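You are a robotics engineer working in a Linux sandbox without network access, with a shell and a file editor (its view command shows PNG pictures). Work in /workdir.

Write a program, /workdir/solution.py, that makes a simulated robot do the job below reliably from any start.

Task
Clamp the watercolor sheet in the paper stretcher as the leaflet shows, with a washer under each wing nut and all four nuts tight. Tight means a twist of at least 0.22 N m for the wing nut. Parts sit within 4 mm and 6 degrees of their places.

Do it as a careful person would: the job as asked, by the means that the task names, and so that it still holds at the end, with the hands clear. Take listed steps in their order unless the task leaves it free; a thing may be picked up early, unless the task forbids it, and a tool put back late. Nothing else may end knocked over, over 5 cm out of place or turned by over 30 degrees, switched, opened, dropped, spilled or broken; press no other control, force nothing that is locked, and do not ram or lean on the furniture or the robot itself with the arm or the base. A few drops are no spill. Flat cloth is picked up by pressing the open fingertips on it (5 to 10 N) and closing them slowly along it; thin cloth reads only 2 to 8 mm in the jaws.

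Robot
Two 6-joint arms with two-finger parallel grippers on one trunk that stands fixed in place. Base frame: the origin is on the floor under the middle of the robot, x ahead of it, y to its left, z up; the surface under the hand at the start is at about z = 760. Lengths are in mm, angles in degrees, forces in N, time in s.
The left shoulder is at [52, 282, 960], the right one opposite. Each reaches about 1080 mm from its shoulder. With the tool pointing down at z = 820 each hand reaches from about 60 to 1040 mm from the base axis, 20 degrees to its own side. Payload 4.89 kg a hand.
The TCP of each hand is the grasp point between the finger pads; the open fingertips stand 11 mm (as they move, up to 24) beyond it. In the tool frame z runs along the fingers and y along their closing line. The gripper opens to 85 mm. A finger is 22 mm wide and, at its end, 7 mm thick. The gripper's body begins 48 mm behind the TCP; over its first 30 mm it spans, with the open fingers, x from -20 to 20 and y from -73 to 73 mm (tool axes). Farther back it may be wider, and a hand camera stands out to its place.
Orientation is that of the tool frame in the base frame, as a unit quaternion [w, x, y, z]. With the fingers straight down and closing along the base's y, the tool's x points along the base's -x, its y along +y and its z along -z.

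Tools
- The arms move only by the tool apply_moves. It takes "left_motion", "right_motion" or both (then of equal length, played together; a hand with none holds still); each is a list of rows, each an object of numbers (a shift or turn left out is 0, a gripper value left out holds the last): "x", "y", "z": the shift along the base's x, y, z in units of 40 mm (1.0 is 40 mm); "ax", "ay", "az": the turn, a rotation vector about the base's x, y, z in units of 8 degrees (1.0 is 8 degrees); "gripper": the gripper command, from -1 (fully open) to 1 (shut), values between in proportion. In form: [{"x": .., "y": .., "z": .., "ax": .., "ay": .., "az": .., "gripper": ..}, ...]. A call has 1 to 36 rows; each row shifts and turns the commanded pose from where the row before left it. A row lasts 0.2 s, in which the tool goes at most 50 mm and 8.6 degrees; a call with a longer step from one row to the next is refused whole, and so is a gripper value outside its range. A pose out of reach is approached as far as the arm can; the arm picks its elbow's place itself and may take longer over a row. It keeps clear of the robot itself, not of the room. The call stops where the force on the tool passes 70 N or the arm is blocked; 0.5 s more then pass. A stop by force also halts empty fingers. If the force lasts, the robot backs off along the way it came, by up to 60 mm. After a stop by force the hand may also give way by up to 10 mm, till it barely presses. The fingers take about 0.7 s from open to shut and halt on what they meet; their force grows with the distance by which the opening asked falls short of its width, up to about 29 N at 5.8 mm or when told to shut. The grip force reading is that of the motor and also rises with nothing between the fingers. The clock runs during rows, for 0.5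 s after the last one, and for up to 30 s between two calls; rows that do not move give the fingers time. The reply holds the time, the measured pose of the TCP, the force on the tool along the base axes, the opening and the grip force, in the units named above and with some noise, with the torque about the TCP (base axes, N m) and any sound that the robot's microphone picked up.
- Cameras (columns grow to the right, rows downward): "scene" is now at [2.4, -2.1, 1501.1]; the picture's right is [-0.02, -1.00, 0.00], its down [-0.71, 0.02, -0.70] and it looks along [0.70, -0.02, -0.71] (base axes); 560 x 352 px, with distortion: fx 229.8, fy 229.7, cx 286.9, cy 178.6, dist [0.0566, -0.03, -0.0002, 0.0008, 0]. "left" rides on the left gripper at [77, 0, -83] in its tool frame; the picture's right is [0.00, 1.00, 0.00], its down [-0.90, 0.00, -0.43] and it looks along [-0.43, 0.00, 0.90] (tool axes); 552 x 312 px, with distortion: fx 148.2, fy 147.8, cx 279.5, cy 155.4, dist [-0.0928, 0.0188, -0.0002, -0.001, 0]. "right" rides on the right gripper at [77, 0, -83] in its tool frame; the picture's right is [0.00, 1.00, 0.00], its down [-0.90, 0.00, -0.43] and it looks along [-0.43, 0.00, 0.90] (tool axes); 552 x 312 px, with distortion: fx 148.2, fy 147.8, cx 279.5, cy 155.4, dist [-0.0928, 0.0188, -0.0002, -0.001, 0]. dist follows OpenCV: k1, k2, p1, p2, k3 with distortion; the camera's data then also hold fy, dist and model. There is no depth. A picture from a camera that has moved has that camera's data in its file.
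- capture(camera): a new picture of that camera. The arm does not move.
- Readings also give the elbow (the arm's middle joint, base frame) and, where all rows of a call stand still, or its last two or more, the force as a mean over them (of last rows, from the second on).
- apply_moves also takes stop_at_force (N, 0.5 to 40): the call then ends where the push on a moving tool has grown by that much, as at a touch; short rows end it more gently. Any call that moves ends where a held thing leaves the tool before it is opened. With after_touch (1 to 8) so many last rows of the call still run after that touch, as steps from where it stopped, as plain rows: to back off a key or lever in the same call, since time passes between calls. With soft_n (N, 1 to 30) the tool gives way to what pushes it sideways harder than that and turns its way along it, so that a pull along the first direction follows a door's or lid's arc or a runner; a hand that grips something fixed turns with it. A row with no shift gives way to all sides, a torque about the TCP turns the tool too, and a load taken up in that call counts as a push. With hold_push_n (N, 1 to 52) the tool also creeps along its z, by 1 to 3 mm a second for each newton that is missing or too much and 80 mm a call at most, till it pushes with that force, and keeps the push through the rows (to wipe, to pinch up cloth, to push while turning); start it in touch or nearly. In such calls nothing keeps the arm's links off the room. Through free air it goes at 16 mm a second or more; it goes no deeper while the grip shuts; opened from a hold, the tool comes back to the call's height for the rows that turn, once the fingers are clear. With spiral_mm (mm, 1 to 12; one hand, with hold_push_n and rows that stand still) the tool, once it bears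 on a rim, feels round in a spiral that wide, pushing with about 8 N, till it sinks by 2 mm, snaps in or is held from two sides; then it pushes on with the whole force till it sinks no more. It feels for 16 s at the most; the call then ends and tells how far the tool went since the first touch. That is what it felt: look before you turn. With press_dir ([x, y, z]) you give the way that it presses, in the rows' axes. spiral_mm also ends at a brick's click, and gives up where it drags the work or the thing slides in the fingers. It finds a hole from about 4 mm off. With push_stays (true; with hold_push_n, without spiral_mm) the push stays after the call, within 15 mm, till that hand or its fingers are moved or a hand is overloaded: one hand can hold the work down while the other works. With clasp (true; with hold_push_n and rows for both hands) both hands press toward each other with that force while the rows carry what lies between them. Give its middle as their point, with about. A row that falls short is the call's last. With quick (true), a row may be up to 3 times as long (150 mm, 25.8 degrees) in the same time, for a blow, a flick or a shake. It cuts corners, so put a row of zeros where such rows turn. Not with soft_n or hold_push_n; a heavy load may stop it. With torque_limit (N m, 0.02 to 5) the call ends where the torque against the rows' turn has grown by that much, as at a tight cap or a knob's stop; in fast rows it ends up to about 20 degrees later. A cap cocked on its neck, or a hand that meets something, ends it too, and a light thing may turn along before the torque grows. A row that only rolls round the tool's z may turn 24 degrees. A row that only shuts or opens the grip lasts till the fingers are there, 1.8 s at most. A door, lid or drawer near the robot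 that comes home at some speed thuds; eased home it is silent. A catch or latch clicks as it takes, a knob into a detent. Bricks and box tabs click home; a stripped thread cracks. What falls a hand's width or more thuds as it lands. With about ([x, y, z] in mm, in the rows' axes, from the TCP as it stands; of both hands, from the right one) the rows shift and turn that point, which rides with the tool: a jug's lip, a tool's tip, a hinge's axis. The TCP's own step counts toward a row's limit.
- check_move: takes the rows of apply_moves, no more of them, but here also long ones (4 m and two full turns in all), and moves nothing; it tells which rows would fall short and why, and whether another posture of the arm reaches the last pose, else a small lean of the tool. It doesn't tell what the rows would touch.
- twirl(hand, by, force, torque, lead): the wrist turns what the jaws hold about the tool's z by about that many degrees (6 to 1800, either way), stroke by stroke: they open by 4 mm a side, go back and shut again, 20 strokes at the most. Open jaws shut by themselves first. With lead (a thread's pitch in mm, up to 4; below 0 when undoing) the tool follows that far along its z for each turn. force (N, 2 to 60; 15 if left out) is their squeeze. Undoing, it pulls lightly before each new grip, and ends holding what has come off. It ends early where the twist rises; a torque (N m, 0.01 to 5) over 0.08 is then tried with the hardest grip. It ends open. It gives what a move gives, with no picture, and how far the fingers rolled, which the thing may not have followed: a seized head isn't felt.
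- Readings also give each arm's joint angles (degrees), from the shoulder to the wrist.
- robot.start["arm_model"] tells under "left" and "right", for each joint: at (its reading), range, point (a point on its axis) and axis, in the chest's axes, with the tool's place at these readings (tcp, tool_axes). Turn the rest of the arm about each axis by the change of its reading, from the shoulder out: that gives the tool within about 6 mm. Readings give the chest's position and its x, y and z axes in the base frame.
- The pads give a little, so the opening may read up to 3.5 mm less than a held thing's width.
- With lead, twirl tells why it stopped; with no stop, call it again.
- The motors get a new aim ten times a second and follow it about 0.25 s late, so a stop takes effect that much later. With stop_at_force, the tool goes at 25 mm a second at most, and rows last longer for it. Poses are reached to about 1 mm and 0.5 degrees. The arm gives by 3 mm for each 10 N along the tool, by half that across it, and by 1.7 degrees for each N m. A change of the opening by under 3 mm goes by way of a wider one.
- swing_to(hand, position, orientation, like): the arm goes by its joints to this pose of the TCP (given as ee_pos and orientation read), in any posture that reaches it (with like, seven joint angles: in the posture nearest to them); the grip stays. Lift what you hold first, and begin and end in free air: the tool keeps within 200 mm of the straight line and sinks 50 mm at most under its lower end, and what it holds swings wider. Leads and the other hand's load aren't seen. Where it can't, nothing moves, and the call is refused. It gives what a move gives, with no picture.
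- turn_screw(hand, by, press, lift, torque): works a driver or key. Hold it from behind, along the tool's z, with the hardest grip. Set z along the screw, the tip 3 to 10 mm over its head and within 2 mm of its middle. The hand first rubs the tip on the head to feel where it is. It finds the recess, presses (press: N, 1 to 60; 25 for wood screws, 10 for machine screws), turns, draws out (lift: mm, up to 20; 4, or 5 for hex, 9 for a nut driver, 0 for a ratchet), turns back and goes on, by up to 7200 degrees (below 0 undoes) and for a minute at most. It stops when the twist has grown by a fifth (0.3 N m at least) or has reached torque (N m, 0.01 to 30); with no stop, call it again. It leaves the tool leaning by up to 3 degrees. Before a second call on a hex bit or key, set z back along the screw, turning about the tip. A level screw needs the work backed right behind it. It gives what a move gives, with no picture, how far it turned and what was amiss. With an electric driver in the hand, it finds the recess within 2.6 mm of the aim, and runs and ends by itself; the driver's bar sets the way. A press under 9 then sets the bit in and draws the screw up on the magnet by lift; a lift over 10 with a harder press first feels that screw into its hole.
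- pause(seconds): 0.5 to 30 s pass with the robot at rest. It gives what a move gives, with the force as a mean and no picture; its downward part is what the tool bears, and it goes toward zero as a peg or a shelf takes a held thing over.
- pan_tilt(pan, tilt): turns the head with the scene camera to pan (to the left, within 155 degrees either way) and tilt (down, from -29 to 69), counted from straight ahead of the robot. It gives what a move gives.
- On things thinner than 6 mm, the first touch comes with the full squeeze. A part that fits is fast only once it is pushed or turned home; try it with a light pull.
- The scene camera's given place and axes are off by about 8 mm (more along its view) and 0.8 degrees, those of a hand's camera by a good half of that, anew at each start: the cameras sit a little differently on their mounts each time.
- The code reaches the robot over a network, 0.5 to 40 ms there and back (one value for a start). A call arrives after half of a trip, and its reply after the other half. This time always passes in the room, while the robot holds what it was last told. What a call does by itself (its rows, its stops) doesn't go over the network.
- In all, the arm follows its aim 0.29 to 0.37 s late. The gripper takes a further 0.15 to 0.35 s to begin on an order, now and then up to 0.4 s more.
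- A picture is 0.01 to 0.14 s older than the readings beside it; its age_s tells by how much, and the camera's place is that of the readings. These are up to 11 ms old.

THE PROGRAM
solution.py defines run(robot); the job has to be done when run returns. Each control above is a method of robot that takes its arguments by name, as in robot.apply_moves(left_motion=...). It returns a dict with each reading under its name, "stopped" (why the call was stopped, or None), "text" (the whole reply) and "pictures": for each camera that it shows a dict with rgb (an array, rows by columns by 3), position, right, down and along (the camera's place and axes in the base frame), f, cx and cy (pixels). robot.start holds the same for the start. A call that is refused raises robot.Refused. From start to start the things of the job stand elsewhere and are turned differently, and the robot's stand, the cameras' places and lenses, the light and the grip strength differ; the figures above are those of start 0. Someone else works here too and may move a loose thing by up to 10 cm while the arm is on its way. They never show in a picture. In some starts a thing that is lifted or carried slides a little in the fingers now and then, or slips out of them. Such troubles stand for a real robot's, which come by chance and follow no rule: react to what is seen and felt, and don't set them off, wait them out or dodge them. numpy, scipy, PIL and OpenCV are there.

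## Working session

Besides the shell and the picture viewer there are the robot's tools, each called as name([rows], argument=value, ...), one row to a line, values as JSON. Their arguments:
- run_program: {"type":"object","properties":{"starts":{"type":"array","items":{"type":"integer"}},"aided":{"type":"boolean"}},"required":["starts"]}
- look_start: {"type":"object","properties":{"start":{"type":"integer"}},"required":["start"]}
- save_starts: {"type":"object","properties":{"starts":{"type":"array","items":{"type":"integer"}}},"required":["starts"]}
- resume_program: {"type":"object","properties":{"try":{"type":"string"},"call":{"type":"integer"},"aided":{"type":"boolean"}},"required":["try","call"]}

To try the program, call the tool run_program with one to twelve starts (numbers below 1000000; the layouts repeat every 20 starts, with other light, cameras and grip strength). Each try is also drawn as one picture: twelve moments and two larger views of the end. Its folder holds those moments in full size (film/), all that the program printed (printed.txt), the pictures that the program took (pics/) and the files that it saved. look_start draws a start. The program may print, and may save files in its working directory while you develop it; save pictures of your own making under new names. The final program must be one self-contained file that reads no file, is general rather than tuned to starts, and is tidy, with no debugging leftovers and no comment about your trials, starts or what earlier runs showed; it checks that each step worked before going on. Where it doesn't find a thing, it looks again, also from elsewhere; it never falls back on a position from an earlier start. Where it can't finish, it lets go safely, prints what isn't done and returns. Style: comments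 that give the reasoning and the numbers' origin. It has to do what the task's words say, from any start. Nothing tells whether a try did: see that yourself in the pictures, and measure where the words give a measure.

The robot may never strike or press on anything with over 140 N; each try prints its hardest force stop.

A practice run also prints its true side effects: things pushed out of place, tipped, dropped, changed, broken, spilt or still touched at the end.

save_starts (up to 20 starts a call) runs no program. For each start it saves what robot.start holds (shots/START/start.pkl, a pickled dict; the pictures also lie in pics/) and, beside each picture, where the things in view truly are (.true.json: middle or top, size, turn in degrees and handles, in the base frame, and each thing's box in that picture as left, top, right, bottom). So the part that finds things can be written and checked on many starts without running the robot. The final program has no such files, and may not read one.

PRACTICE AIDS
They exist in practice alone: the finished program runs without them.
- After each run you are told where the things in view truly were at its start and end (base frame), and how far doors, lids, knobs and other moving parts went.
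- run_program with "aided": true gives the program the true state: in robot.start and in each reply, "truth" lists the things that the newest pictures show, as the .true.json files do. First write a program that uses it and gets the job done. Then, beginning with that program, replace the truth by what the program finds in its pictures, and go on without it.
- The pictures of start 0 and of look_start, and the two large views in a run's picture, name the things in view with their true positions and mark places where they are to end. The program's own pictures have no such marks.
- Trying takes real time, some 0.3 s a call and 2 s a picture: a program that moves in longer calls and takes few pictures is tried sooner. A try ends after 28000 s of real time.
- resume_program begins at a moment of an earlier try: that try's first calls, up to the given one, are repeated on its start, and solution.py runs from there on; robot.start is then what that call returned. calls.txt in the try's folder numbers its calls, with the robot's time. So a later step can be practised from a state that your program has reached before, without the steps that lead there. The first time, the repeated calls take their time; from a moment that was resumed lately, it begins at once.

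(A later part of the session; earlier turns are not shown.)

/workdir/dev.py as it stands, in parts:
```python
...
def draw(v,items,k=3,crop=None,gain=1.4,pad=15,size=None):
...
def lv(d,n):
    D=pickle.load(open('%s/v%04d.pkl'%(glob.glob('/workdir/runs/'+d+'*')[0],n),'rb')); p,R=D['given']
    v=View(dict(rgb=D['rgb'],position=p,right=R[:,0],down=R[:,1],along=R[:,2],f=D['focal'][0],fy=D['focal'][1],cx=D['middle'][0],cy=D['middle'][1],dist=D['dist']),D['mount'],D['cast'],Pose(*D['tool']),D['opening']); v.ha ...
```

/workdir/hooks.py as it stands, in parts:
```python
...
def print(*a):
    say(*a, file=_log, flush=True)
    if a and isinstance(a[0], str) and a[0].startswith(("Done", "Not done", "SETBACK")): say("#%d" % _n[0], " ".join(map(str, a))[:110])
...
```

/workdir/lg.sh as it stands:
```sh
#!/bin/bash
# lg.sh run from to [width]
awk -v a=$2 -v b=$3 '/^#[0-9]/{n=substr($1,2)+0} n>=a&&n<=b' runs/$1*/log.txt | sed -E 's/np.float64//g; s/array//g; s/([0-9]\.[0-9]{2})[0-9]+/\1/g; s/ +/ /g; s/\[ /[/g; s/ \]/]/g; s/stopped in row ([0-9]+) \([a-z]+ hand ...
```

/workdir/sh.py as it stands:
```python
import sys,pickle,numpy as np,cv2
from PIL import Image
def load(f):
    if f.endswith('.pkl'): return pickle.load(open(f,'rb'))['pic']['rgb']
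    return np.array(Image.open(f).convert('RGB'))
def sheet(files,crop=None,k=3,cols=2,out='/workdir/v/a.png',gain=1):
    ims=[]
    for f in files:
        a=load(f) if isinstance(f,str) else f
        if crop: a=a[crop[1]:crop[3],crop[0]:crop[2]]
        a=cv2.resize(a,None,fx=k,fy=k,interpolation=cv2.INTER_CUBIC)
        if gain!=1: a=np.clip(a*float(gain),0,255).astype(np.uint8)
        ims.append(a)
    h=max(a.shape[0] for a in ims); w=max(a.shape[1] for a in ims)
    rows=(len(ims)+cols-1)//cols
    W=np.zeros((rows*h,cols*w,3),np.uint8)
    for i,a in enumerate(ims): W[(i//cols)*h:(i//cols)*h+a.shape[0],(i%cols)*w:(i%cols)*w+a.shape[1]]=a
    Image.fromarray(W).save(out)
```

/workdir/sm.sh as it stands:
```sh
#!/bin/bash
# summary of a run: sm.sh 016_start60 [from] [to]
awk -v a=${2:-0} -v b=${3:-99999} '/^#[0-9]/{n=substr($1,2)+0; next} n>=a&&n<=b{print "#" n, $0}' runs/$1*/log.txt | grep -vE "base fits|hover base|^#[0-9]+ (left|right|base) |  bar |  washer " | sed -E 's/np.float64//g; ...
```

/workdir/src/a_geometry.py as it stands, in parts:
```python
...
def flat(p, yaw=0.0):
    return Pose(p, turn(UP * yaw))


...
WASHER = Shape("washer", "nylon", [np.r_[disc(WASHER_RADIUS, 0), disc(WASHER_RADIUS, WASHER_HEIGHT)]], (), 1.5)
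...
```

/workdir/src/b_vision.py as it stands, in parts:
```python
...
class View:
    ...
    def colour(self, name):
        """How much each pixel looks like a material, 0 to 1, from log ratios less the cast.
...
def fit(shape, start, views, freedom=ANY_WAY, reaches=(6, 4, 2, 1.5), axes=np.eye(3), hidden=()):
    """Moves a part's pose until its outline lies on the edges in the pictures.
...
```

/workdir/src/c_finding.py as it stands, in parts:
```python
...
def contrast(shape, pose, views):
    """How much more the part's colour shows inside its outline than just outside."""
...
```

```bash
cd /workdir && ./sm.sh 020_start129 150 360 170; ./sm.sh 020_start134 55 140 170
```

```text
#153 SETBACK forced drop of long bar at 0.7 [708.4 -144.9 869.1]
#156 SETBACK slipped
#159 CHECK long bar 0.08 [2.59 3.68 0.] False
#166 locate long bar [730.96 -149.36 782.7] -> None
#171 locate long bar [599.93 -120.13 798.33] -> None
#176 locate long bar [582.84 -718.98 760.15] -> None
#188 locate long bar [725.01 -158.41 780.21] -> (([729.71, -163.98, 773.85]), 73.9, 4.0)
#190 take long bar [0.97 2.85 -0.11] 0.47
#190 SETBACK the long bar has been moved
#194 CHECK long bar 0.07 [2.03 3.65 0.] False
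#199 locate long bar [729.71 -163.98 773.85] -> (([729.76, -164.09, 773.72]), 74.0, 4.1)
#202 take long bar [-0.66 -2.35 -0.21] 0.51
#206 SETBACK the fingers do not get down beside the long bar
#210 CHECK long bar 0.08 [1.89 3.79 0.] False
#215 locate long bar [729.76 -164.09 773.72] -> (([729.94, -164.6 , 773.27]), 74.1, 2.2)
#218 take long bar [-0.95 -2.29 0.12] 0.56
#226 held 0.68 [-9.38 -0.52 0.12] [-0. -2.73 0.27]
#229 DEPTH long bar 5.99 off [-0.53 -0.22]
#231 SEATED 6.91 [-1.2 -1.3 0.1]
#233 SEATED 6.81 [-0.8 -0.8 1.3]
#235 SEATED 6.81 [-1.3 -1. 1.2]
#237 SEATED 6.81 [-2.4 -2.6 0.4]
#246 held 0.71 [-0.58 -0.3 -0.01] [-0.01 -2.38 0.36]
#251 held 0.78 [0.2 -0.35 -0.05] [-0. 0.02 0.01]
#258 DEPTH long bar 4.61 off [0.24 -0.25]
#260 SEATED 6.39 [-4.5 0.1 0.6]
#262 SEATED 6.29 [-4.1 -0.1 0.9]
#264 SEATED 6.19 [-4.1 0. 0.6]
#266 SEATED 6.29 [-0.2 0.4 -0.6]
#275 held 0.74 [-0.59 0.08 -0.04] [0.03 -1.64 -0.16]
#280 held 0.7 [0.61 0.28 -0.02] [-0.01 -0.15 0.09]
#287 DEPTH long bar 0.5 off [0.54 0.25]
#288 SPIRAL 9.7 [0.55 -0.03]
#290 SEATED 5.8 [-2.3 0.1 0.6]
#292 SEATED 5.8 [-2.7 0.6 0.6]
#294 SEATED 5.9 [-3.8 2.5 1.]
#296 SEATED 5.7 [-1.6 -1.1 1.]
#300 SETBACK the long bar does not go down its stud
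#308 CHECK long bar 0.08 [3.77 4.13 0.] False
#313 locate long bar [733.85 -155.19 790.27] -> None
#329 locate long bar [652.15 -120.23 781.22] -> None
#346 locate long bar [731.77 -552.71 795.2] -> None
#351 locate long bar [649.48 -125.71 775.99] -> None
#357 Not done: a long bar and what follows (no loose long bar was found).
#59 locate short bar [598.75 -60.5 770.18] -> (([598.49, -60.21, 769.9]), 90.1, 17.7)
#62 take short bar [-0.42 0.15 0.21] 0.79
#73 SETBACK forced drop of short bar at 0.0 [592.3 -63.7 867.2]
#76 SETBACK slipped
#79 CHECK short bar 0.07 [0.8 -0.15 0.] False
#86 locate short bar [680.81 -408.14 766.53] -> (([680.8 , -407.85, 766.15]), -5.0, 0.0)
#89 take short bar [0.35 0.24 -0.1] 0.72
#98 held 0.75 [-1.18 1.45 0.13] [-0. -0.35 0.36]
#101 DEPTH short bar 5.8 off [-0.02 -0.04]
#103 SEATED -0.4 [-0.4 -0.7 -0.7]
#107 CHECK short bar 0.6 [0.85 -0.13 0.] True
#107 == a short bar
#118 locate short bar [667.33 -31.61 772.91] -> None
#135 Not done: a short bar and what follows (no loose short bar was found).
```

```bash
cd /workdir && grep -E "look" runs/020_start134/log.txt | awk '{print $1}' | tr '\n' ' '; ./lg.sh 020_start134 59 135 150 | grep -vE "base fits" | tail -90 | cut -c1-120 | grep -vE "^#(8[7-9]|9|10[0-6])"; cat > t33.py <<'E'
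from dev import *
import re
r='020_start134'
ns=[int(f[-8:-4]) for f in sorted(glob.glob('runs/020_start134/v*.pkl'))]
ns=[n for n in ns if 59<=n<=120]
print(ns)
ims=[]
for n in ns:
    v=lv(r,n); im=np.clip(v.rgb*1.3,0,255).astype('u1').copy(); cv2.putText(im,str(n),(5,20),0,0.7,(0,255,0),2); ims.append(im)
sheet(ims,k=1,cols=3)
E
python3 t33.py
```

```text
#2 #4 #5 #7 #8 #10 #11 #13 #14 #16 #17 #20 #22 #24 #26 #34 #39 #43 #45 #54 #56 #59 #62 #79 #81 #83 #86 #89 #98 #107 #109 #111 #113 #115 #118 #122 #124 #127 #129 #131 #133 #135 #62 look right
take short bar [-0.42 0.15 0.21] 0.79
#63 t95 r n3 [588.8 -66.2 802.5] yaw 93.3 lean 20.2 F [0.3 -0.5 -0.8] T [-0.02 -0.01 0.01] w 39.4 {saf6} 
#64 t96 r n3 [588.7 -66.1 802.5] yaw 93.3 lean 20.2 F [0.2 -0.5 -0.1] T [0.01 0.01 0.03] w 39.4 {saf6} 
#65 t98 r n3 [587.6 -67. 802.6] yaw 93.3 lean 20.2 F [0.1 0.1 -0.4] T [-0.05 -0.03 -0.03] w 39.4 {saf6} 
#66 t99 r n4 [592.5 -64. 790.3] yaw 93.2 lean 20.1 F [-0.2 -0.9 1.3] T [0.02 -0.04 0.01] w 39.4 {saf5} STOP4 touch
#67 t100 r n1 [592.5 -64.1 791.4] yaw 93.2 lean 20.1 F [-0.9 0.9 0.1] T [-0.01 0.01 -0.01] w 39.4 
#68 t102 r n1 [592.5 -64.1 791.3] yaw 93.2 lean 20.1 F [-0.5 0.8 -0.4] T [0.01 -0.01 0.] w 29.9 
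#69 t102 r n1 [592. -64.4 790.1] yaw 93.3 lean 20.2 F [1.2 0.7 1.5] T [-0.01 -0.01 -0.02] w 29.9 {saf5} 
#70 t104 r n1 [591.1 -64.2 789.9] yaw 93.2 lean 20.4 F [-1.6 -0.4 2.4] T [-0.08 -0.01 -0.05] w 25.9 
#71 t105 r n3 [591.4 -64.1 814.] yaw 93.2 lean 20.4 F [0.4 0.7 0.3] T [0.02 0.01 -0.03] w 25.9 
#72 t106 r n2 [590.3 -64.8 868.5] yaw 93.2 lean 20.4 F [-1. 0.1 0.1] T [0.03 0. 0.01] w 25.9 
#73 t107 r n3 [592.3 -63.7 867.2] yaw 93.0 lean 0.3 F [0.1 -0.2 0.4] T [0.01 0. 0.] w 25.9 
SETBACK forced drop of short bar at 0.0 [592.3 -63.7 867.2]
#74 t108 r n1 [592.7 -63.6 867.1] yaw 93.0 lean 0.3 F [0.4 0. -0.3] T [0. 0.02 0.01] w 39.0 
#75 t109 r n1 [593.5 -63.8 908.6] yaw 93.0 lean 0.3 F [-0.5 0.6 -0.7] T [0.01 -0.01 -0.01] w 39.0 
#76 t111 r n1 [593.5 -63.8 908.7] yaw 93.0 lean 0.3 F [0.3 -0.3 0.3] T [-0.01 0. -0.01] w 0.0 
SETBACK slipped
#77 t112 r n1 [593.5 -63.8 908.7] yaw 93.0 lean 0.3 F [-0.3 0.2 -1.] T [0.01 0. 0.] w 38.9 
#78 t115 r n12 [781.7 79.8 936.3] yaw -0.2 lean 0.5 F [0.1 0.5 -1.4] T [0.01 -0.02 0.] w 38.9 
#79 look right
CHECK short bar 0.07 [0.8 -0.15 0.] False
#80 t117 r n5 [628.6 -66.6 914.6] yaw 0.5 lean 0.4 F [0.3 0.3 -0.3] T [-0.02 -0.02 -0.01] w 85.2 
#81 look right
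#82 t122 r n12 [694.2 -524.7 825.4] yaw -5.2 lean 0.2 F [0.1 -0.3 -0.3] T [0.03 -0.03 -0.01] w 40.1 
#83 look right
#84 t123 r n1 [694.2 -526.3 868.8] yaw -5.2 lean 0.1 F [0. -0.4 0.1] T [-0.03 0. -0.02] w 40.1 
#85 t124 r n4 [702.8 -410.5 853.7] yaw -5.2 lean 0.2 F [0.3 0.3 -0.9] T [-0.02 0. 0.02] w 40.1 
#86 look right
 bar 0.7 0.94 0.69 [-0.51 0.24 0.17]
locate short bar [680.81 -408.14 766.53] -> (([680.8 , -407.85, 766.15]), -5.0, 0.0)
take short bar [0.35 0.24 -0.1] 0.72
 held 0.75 [-1.18 1.45 0.13] [-0. -0.35 0.36]
 hover base 0.77 [1.16 -1.25] -0.12
DEPTH short bar 5.8 off [-0.02 -0.04]
SEATED -0.4 [-0.4 -0.7 -0.7]
#107 look right
CHECK short bar 0.6 [0.85 -0.13 0.] True
== a short bar
#108 t154 r n2 [737.3 77.1 904.9] yaw -0.1 lean 9.8 F [-0.1 -0.3 -0.3] T [-0.02 -0.01 0.03] w 85.2 
#109 look right
#110 t158 r n5 [737.1 -144.4 902.9] yaw -0.1 lean 10.1 F [0.3 -0.4 0.3] T [0. 0.02 0.01] w 85.2 
#111 look right
#112 t162 r n5 [738.8 -367.1 906.3] yaw -0.1 lean 10.1 F [0.7 -0.3 0.6] T [0. 0.01 0.] w 85.2 
#113 look right
#114 t166 r n12 [667.5 92. 828.3] yaw 10.8 lean 0.6 F [0.4 -0.2 0.1] T [0.03 -0.01 0.03] w 40.5 
#115 look right
#116 t167 r n1 [668. 92. 869.8] yaw 10.7 lean 0.5 F [-0.1 0.1 0.2] T [0.02 -0.02 -0.01] w 40.5 
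#117 t169 r n4 [688.6 -27.9 859.1] yaw 10.8 lean 0.2 F [-0.1 -0.2 -0.2] T [0.01 0. 0.01] w 40.5 
#118 look right
 bar 0.34 0.0 0.25 [-85.4 9.34 -7.42]
locate short bar [667.33 -31.61 772.91] -> None
#119 t170 r n1 [688.9 -28. 867.9] yaw 10.8 lean 0.3 F [0.1 -0.3 0.2] T [0.02 -0.01 0.] w 40.5 
#120 t173 r n8 [733.9 -364. 904.3] yaw -0.2 lean 0.6 F [0.6 -0.4 -1.] T [0.06 0.02 -0.03] w 85.4 
#121 t175 l n7 [736.9 295. 906.7] yaw 0.0 lean 9.9 F [0.4 0.7 0.2] T [-0.01 -0.01 0.03] w 84.9 
#122 look left
#123 t178 l n5 [738.7 515.1 905.6] yaw -0.0 lean 10.4 F [0. 0. 0.6] T [0.02 0. -0.04] w 84.9 
#124 look left
#125 t181 l n2 [733.3 594.9 905.4] yaw -0.0 lean 0.4 F [0. -0.2 -0.2] T [0.03 0.05 0.] w 84.9 
#126 t184 r n11 [738.4 87.3 907.3] yaw -70.0 lean 9.8 F [0.4 0. -0.6] T [-0.03 0.05 0.02] w 85.4 
#127 look right
#128 t188 r n5 [734.8 -136.6 904.7] yaw -69.8 lean 10.5 F [0.3 -0.3 0.3] T [0. 0.02 -0.03] w 85.4 
#129 look right
#130 t191 r n5 [738.6 -353.5 906.1] yaw -70.2 lean 10.2 F [-0.3 0. -1.3] T [0.04 0.03 0.02] w 85.4 
#131 look right
#132 t195 l n9 [737.5 282.7 900.9] yaw 70.0 lean 10.4 F [0.2 0.6 0.] T [0.04 -0.04 0.06] w 84.9 
#133 look left
#134 t198 l n5 [736.8 501.2 906.4] yaw 70.0 lean 10.0 F [0.7 0.5 -0.1] T [-0.07 0.04 0.01] w 84.9 
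#135 look left
Not done: a short bar and what follows (no loose short bar was found).
[59, 62, 79, 81, 83, 86, 89, 98, 107, 109, 111, 113, 115, 118]
```

View /workdir/v/a.png

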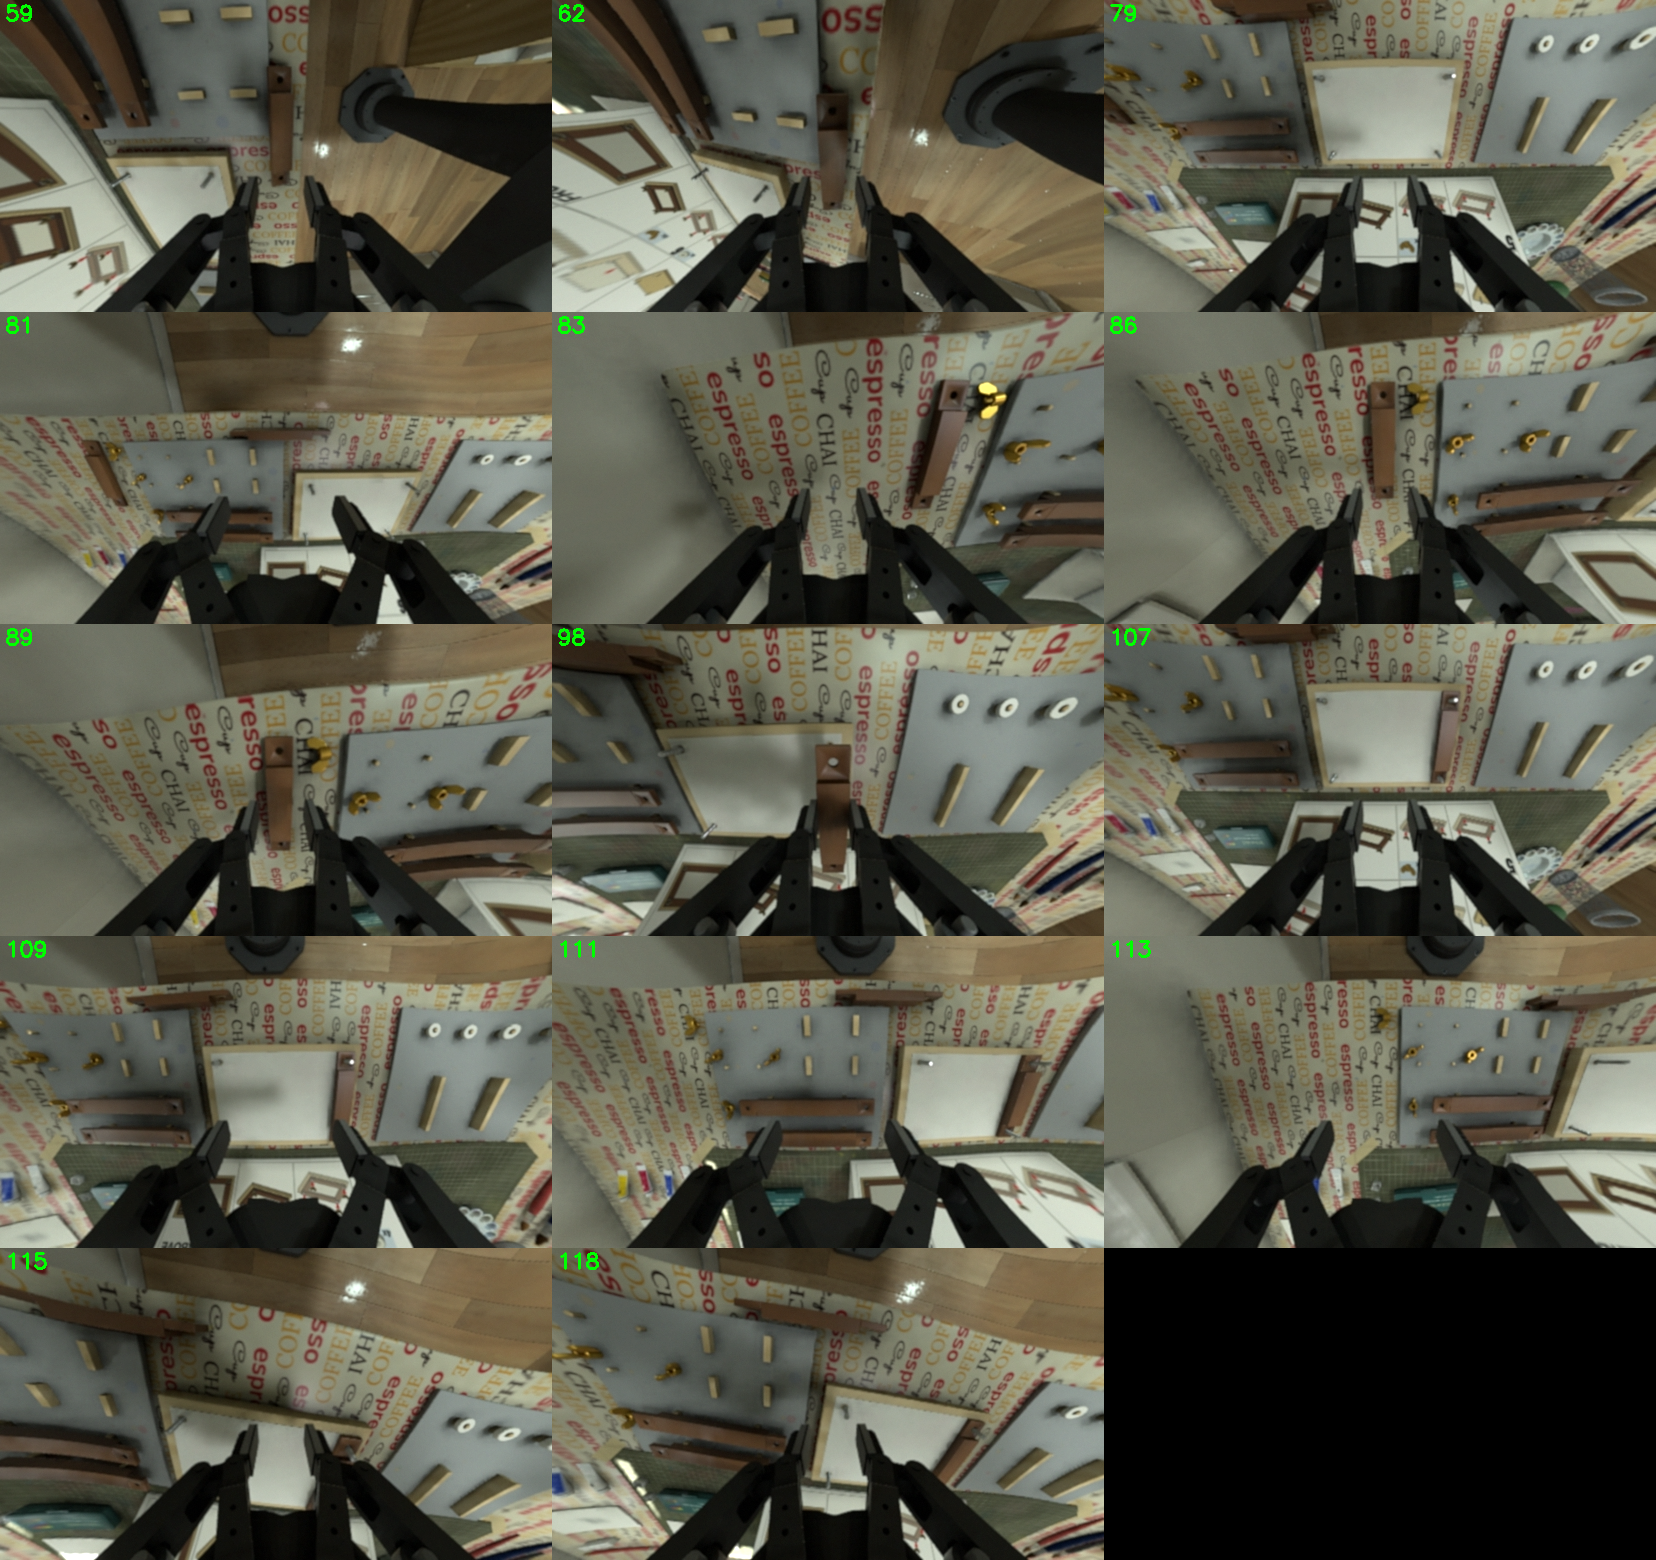

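```bash
cd /workdir && cat > t33.py <<'E'
from dev import *
r=sys.argv[1]
ns=[int(f[-8:-4]) for f in sorted(glob.glob('runs/%s/v*.pkl'%r))]
want=list(map(int,sys.argv[2:]))
ns=[n for n in ns if want[0]<=n<=want[1]] if len(want)==2 else want
print(ns)
ims=[]
for n in ns:
    v=lv(r,n); im=np.clip(v.rgb*1.3,0,255).astype('u1').copy(); cv2.putText(im,str(n),(5,20),0,0.7,(0,255,0),2); ims.append(im)
sheet(ims,k=1,cols=3)
E
python3 t33.py 020_start129 159 161 166 186 188 190 218 226 246 275 308 313
```

```text
[159, 161, 166, 186, 188, 190, 218, 226, 246, 275, 308, 313]Traceback (most recent call last):
  File "/workdir/t33.py", line 9, in <module>
    v=lv(r,n); im=np.clip(v.rgb*1.3,0,255).astype('u1').copy(); cv2.putText(im,str(n),(5,20),0,0.7,(0,255,0),2); ims.append(im)
  File "/workdir/dev.py", line 33, in lv
    D=pickle.load(open('%s/v%04d.pkl'%(glob.glob('/workdir/runs/'+d+'*')[0],n),'rb')); p,R=D['given']
                  ~~~~^^^^^^^^^^^^^^^^^^^^^^^^^^^^^^^^^^^^^^^^^^^^^^^^^^^^^^^^^^^^^^
FileNotFoundError: [Errno 2] No such file or directory: '/workdir/runs/020_start129/v0186.pkl'
```

```bash
cd /workdir && grep -E "look" runs/020_start129/log.txt | awk '{print $1}' | tr '\n' ' '; python3 t33.py 020_start129 159 161 166 185 188 190 218 226 246 275 308 313
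```

```text
#2 #3 #5 #6 #8 #9 #11 #12 #14 #15 #18 #20 #22 #24 #33 #39 #42 #44 #51 #53 #56 #59 #67 #77 #79 #81 #83 #85 #88 #91 #100 #110 #112 #115 #117 #124 #135 #137 #140 #143 #159 #161 #163 #166 #168 #171 #173 #176 #179 #181 #183 #185 #188 #190 #194 #196 #199 #202 #210 #212 #215 #218 #226 #244 #246 #249 #251 #273 #275 #278 #280 #308 #310 #313 #315 #317 #319 #321 #326 #329 #332 #334 #337 #339 #341 #343 #346 #348 #351 #355 #357 [159, 161, 166, 185, 188, 190, 218, 226, 246, 275, 308, 313]
```

View /workdir/v/a.png

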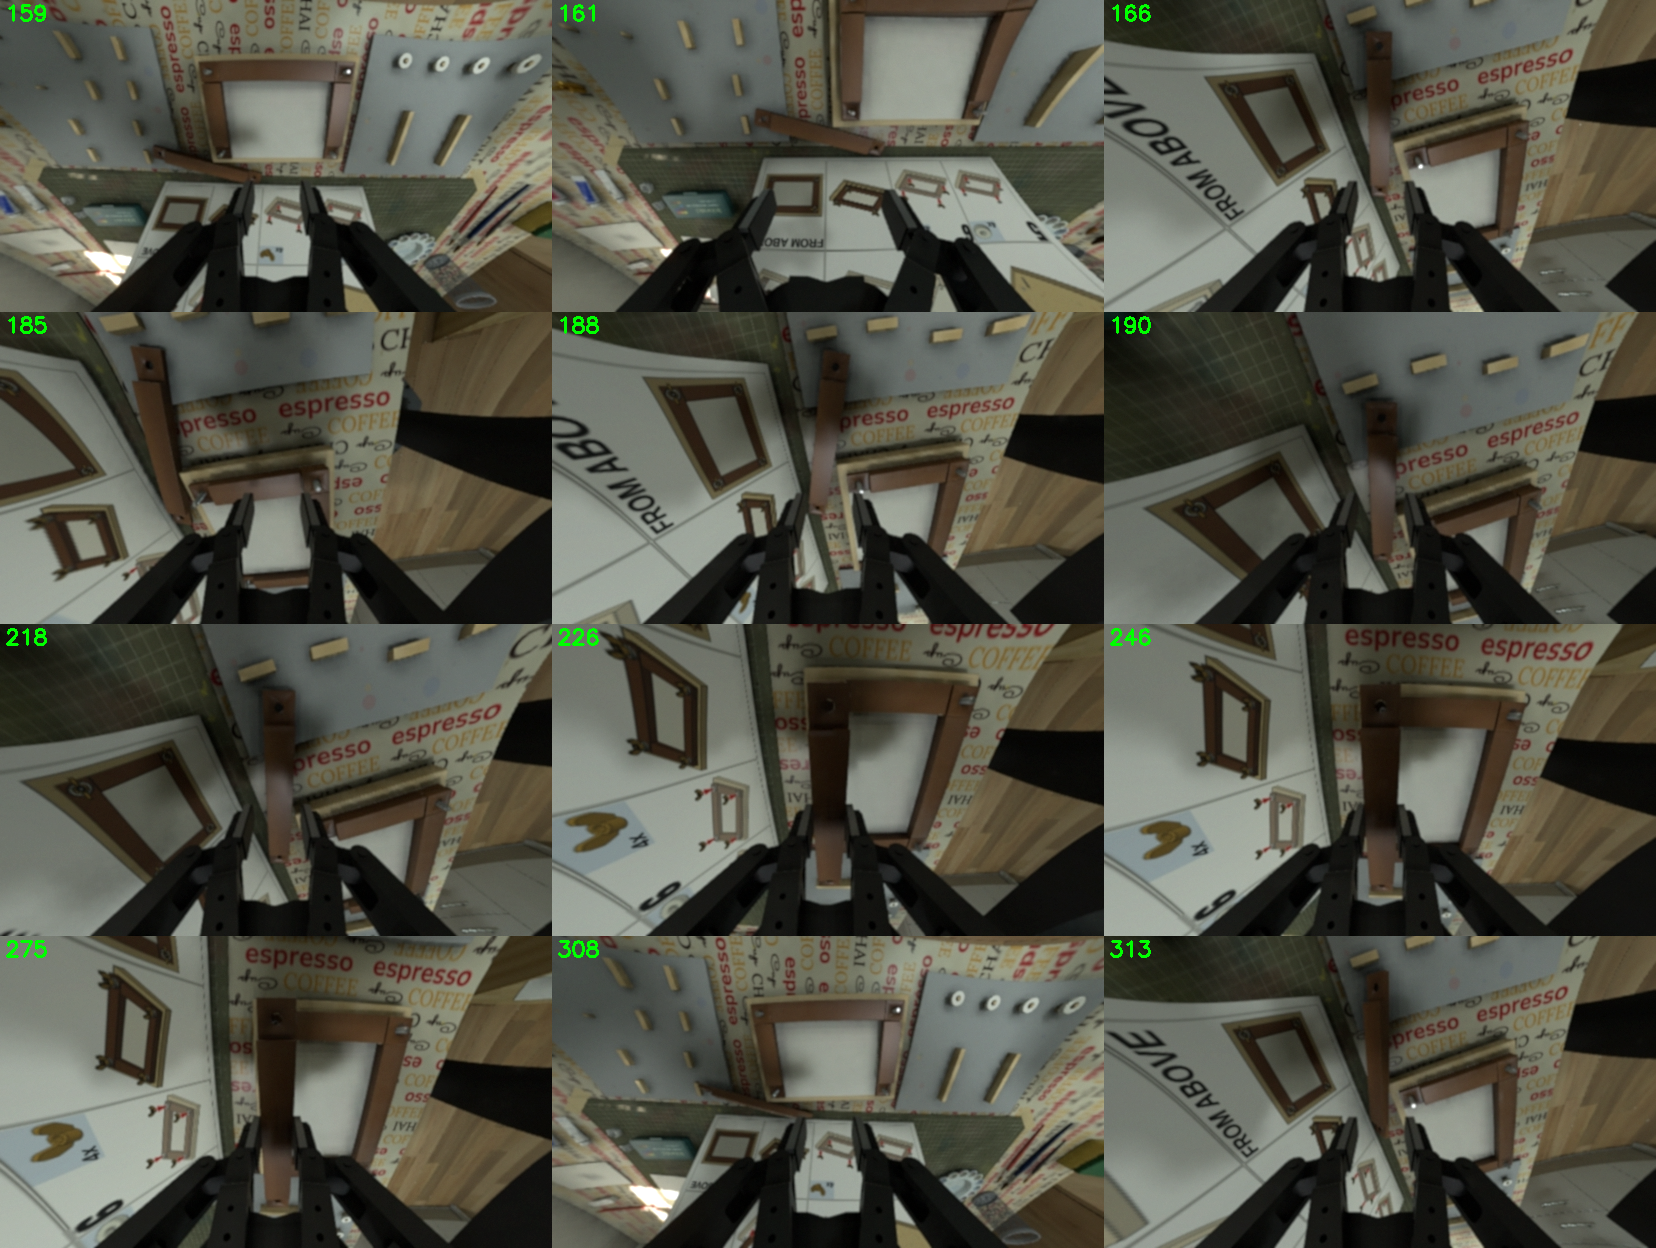

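```bash
cd /workdir && ./sm.sh 019_start108 270 310 150; ./sm.sh 016_start69 215 245 150; grep -E "  washer|locate washer" runs/020_start130/log.txt | sed -E 's/np.float64//g; s/array//g; s/ +/ /g' | tail -32 | cut -c1-120; grep -E "look" runs/020_start130/log.txt | awk '{print $1}' | tr '\n' ' '
```

```text
#270 SEATED 1.4 [-2.5 0.7 0.9]
#274 CHECK washer 0.94 [0.18 -0.59 0.] True
#274 == a washer
#279 locate washer [593.48 340.34 775.] -> (([593.08, 339.88, 780.8]), 0.0, 0.0)
#282 take washer [-1.21 0.42 -0.12] 0.58
#289 SETBACK the fingers did not get hold of the washer
#294 CHECK washer 0.09 [1.08 -1.64 0.] False
#300 locate washer [593.08 339.88 780.8] -> (([593.48, 341.2 , 775.]), 0.0, 0.0)
#305 take washer [0.63 0.51 -0.01] 0.39
#218 locate washer [542.96 219.95 775.] -> (([543.04, 220.42, 775.]), 0.0, 0.0)
#221 take washer [0.35 -0.36 -0.09] 0.76
#227 SETBACK the fingers did not get hold of the washer
#232 CHECK washer 0.18 [3.84 -5.13 0.] -0.03
#238 locate washer [543.04 220.42 775.] -> (([543.63, 219.36, 775.]), 0.0, 0.0)
#243 take washer [0.3 0.07 -0.02] 0.41
 washer (([553.28, 305.9 , 775.63]), 0.8469390081016912)
locate washer [553.31 306.07 775. ] -> (([553.36, 305.97, 775. ]), 0.0, 0.0)
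 washer (([553.68, 366.62, 775.26]), 0.8512305346542286)
locate washer [553.64 365.77 775. ] -> (([553.71, 366.66, 775. ]), 0.0, 0.0)
 washer (([543.33, 335.56, 767.85]), 0.8124974805878732)
locate washer [542.49 334.98 775. ] -> (([543.31, 335.54, 768. ]), 0.0, 0.0)
 washer (([554.39, 426.75, 774.79]), 0.8485075371304426)
locate washer [554.08 426.14 775. ] -> (([554.37, 426.73, 775. ]), 0.0, 0.0)
locate washer [515.43 -24.63 775. ] -> None
 washer (([554.93, 487.16, 774.9 ]), 0.8435612314441681)
locate washer [554.54 486.47 775. ] -> (([554.9 , 487.14, 775. ]), 0.0, 0.0)
locate washer [625.66 224.3 775. ] -> None
locate washer [714.99 108.71 775. ] -> None
locate washer [ 810.25 -428.52 775. ] -> None
locate washer [717.29 19.11 775. ] -> None
locate washer [513.63 13.96 775. ] -> None
locate washer [548. 88.87 775. ] -> None
locate washer [492.83 134.19 775. ] -> None
 washer (([702.99, 125.77, 794.6 ]), 0.8248435863460569)
locate washer [710.83 115.83 775. ] -> (([703. , 125.74, 794.8 ]), 0.0, 0.0)
locate washer [737.43 112.37 775. ] -> None
locate washer [713.59 -12.42 775. ] -> None
locate washer [713.67 12.17 775. ] -> None
locate washer [509.91 6.62 775. ] -> None
#2 #4 #5 #7 #8 #10 #11 #13 #14 #16 #17 #20 #22 #24 #26 #34 #36 #43 #45 #53 #55 #58 #60 #70 #79 #81 #84 #87 #96 #105 #107 #110 #112 #125 #127 #129 #132 #134 #142 #153 #155 #158 #161 #168 #182 #185 #188 #191 #193 #201 #212 #214 #217 #220 #235 #238 #240 #243 #246 #248 #258 #271 #273 #276 #279 #293 #295 #297 #300 #304 #307 #310 #312 #322 #332 #334 #336 #339 #342 #345 #348 #351 #353 #355 #357 #360 #363 #366 #369 #372 #376 #378 #381 #384 #387 #390 #393 #396 #399 #401 #403 #405 #408 #411 #414 #417 #420 #423 #426 
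```

```bash
cd /workdir && ./sm.sh 020_start130 280 426 150 | grep locate; python3 t33.py 020_start130 295 297 300 336 339 342
```

```text
#300 locate washer [515.43 -24.63 775.] -> None
#307 locate washer [554.54 486.47 775.] -> (([554.9 , 487.14, 775.]), 0.0, 0.0)
#342 locate washer [625.66 224.3 775.] -> None
#348 locate washer [714.99 108.71 775.] -> None
#360 locate washer [810.25 -428.52 775.] -> None
#366 locate washer [717.29 19.11 775.] -> None
#372 locate washer [513.63 13.96 775.] -> None
#384 locate washer [548. 88.87 775.] -> None
#390 locate washer [492.83 134.19 775.] -> None
#396 locate washer [710.83 115.83 775.] -> (([703. , 125.74, 794.8]), 0.0, 0.0)
#408 locate washer [737.43 112.37 775.] -> None
#414 locate washer [713.59 -12.42 775.] -> None
#420 locate washer [713.67 12.17 775.] -> None
#426 locate washer [509.91 6.62 775.] -> None
[295, 297, 300, 336, 339, 342]
```

```bash
cd /workdir && cat > t34.py <<'E'
from dev import *
r='020_start130'
ims=[]
for n in (295,297,336,339,342):
    v=lv(r,n); p=flat((628,221,760))
    ims.append(draw(v,[(WASHER,p)],k=6,size=380,gain=1.1))
    f=fit(WASHER,p,[v],(10,10,0,0,0,0),(3,2,1.5)); print(n,f.p,f.quality,contrast(WASHER,f,[v]))
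for n in (295,297,336,339,342):
    v=lv(r,n); p=flat((628,221,760)); v.rgb=np.dstack([v.colour('nylon')*255]*3)
    ims.append(draw(v,[(WASHER,p)],k=6,size=380,gain=1))
sheet(ims,k=1,cols=5)
E
python3 t34.py
```

```text
295 [626.89 220.57 760.  ] 0.9274354199025289 0.4219150245189667
297 [626.89 219.31 760.  ] 0.4802981109752955 0.12686768174171448
336 [628.01 217.75 760.  ] 0.3608994441373441 0.32338690757751465
339 [627.61 221.79 760.  ] 0.6545257970823568 0.44421982765197754
342 [627.56 220.54 760.  ] 0.9124225333644951 0.4058249890804291
```

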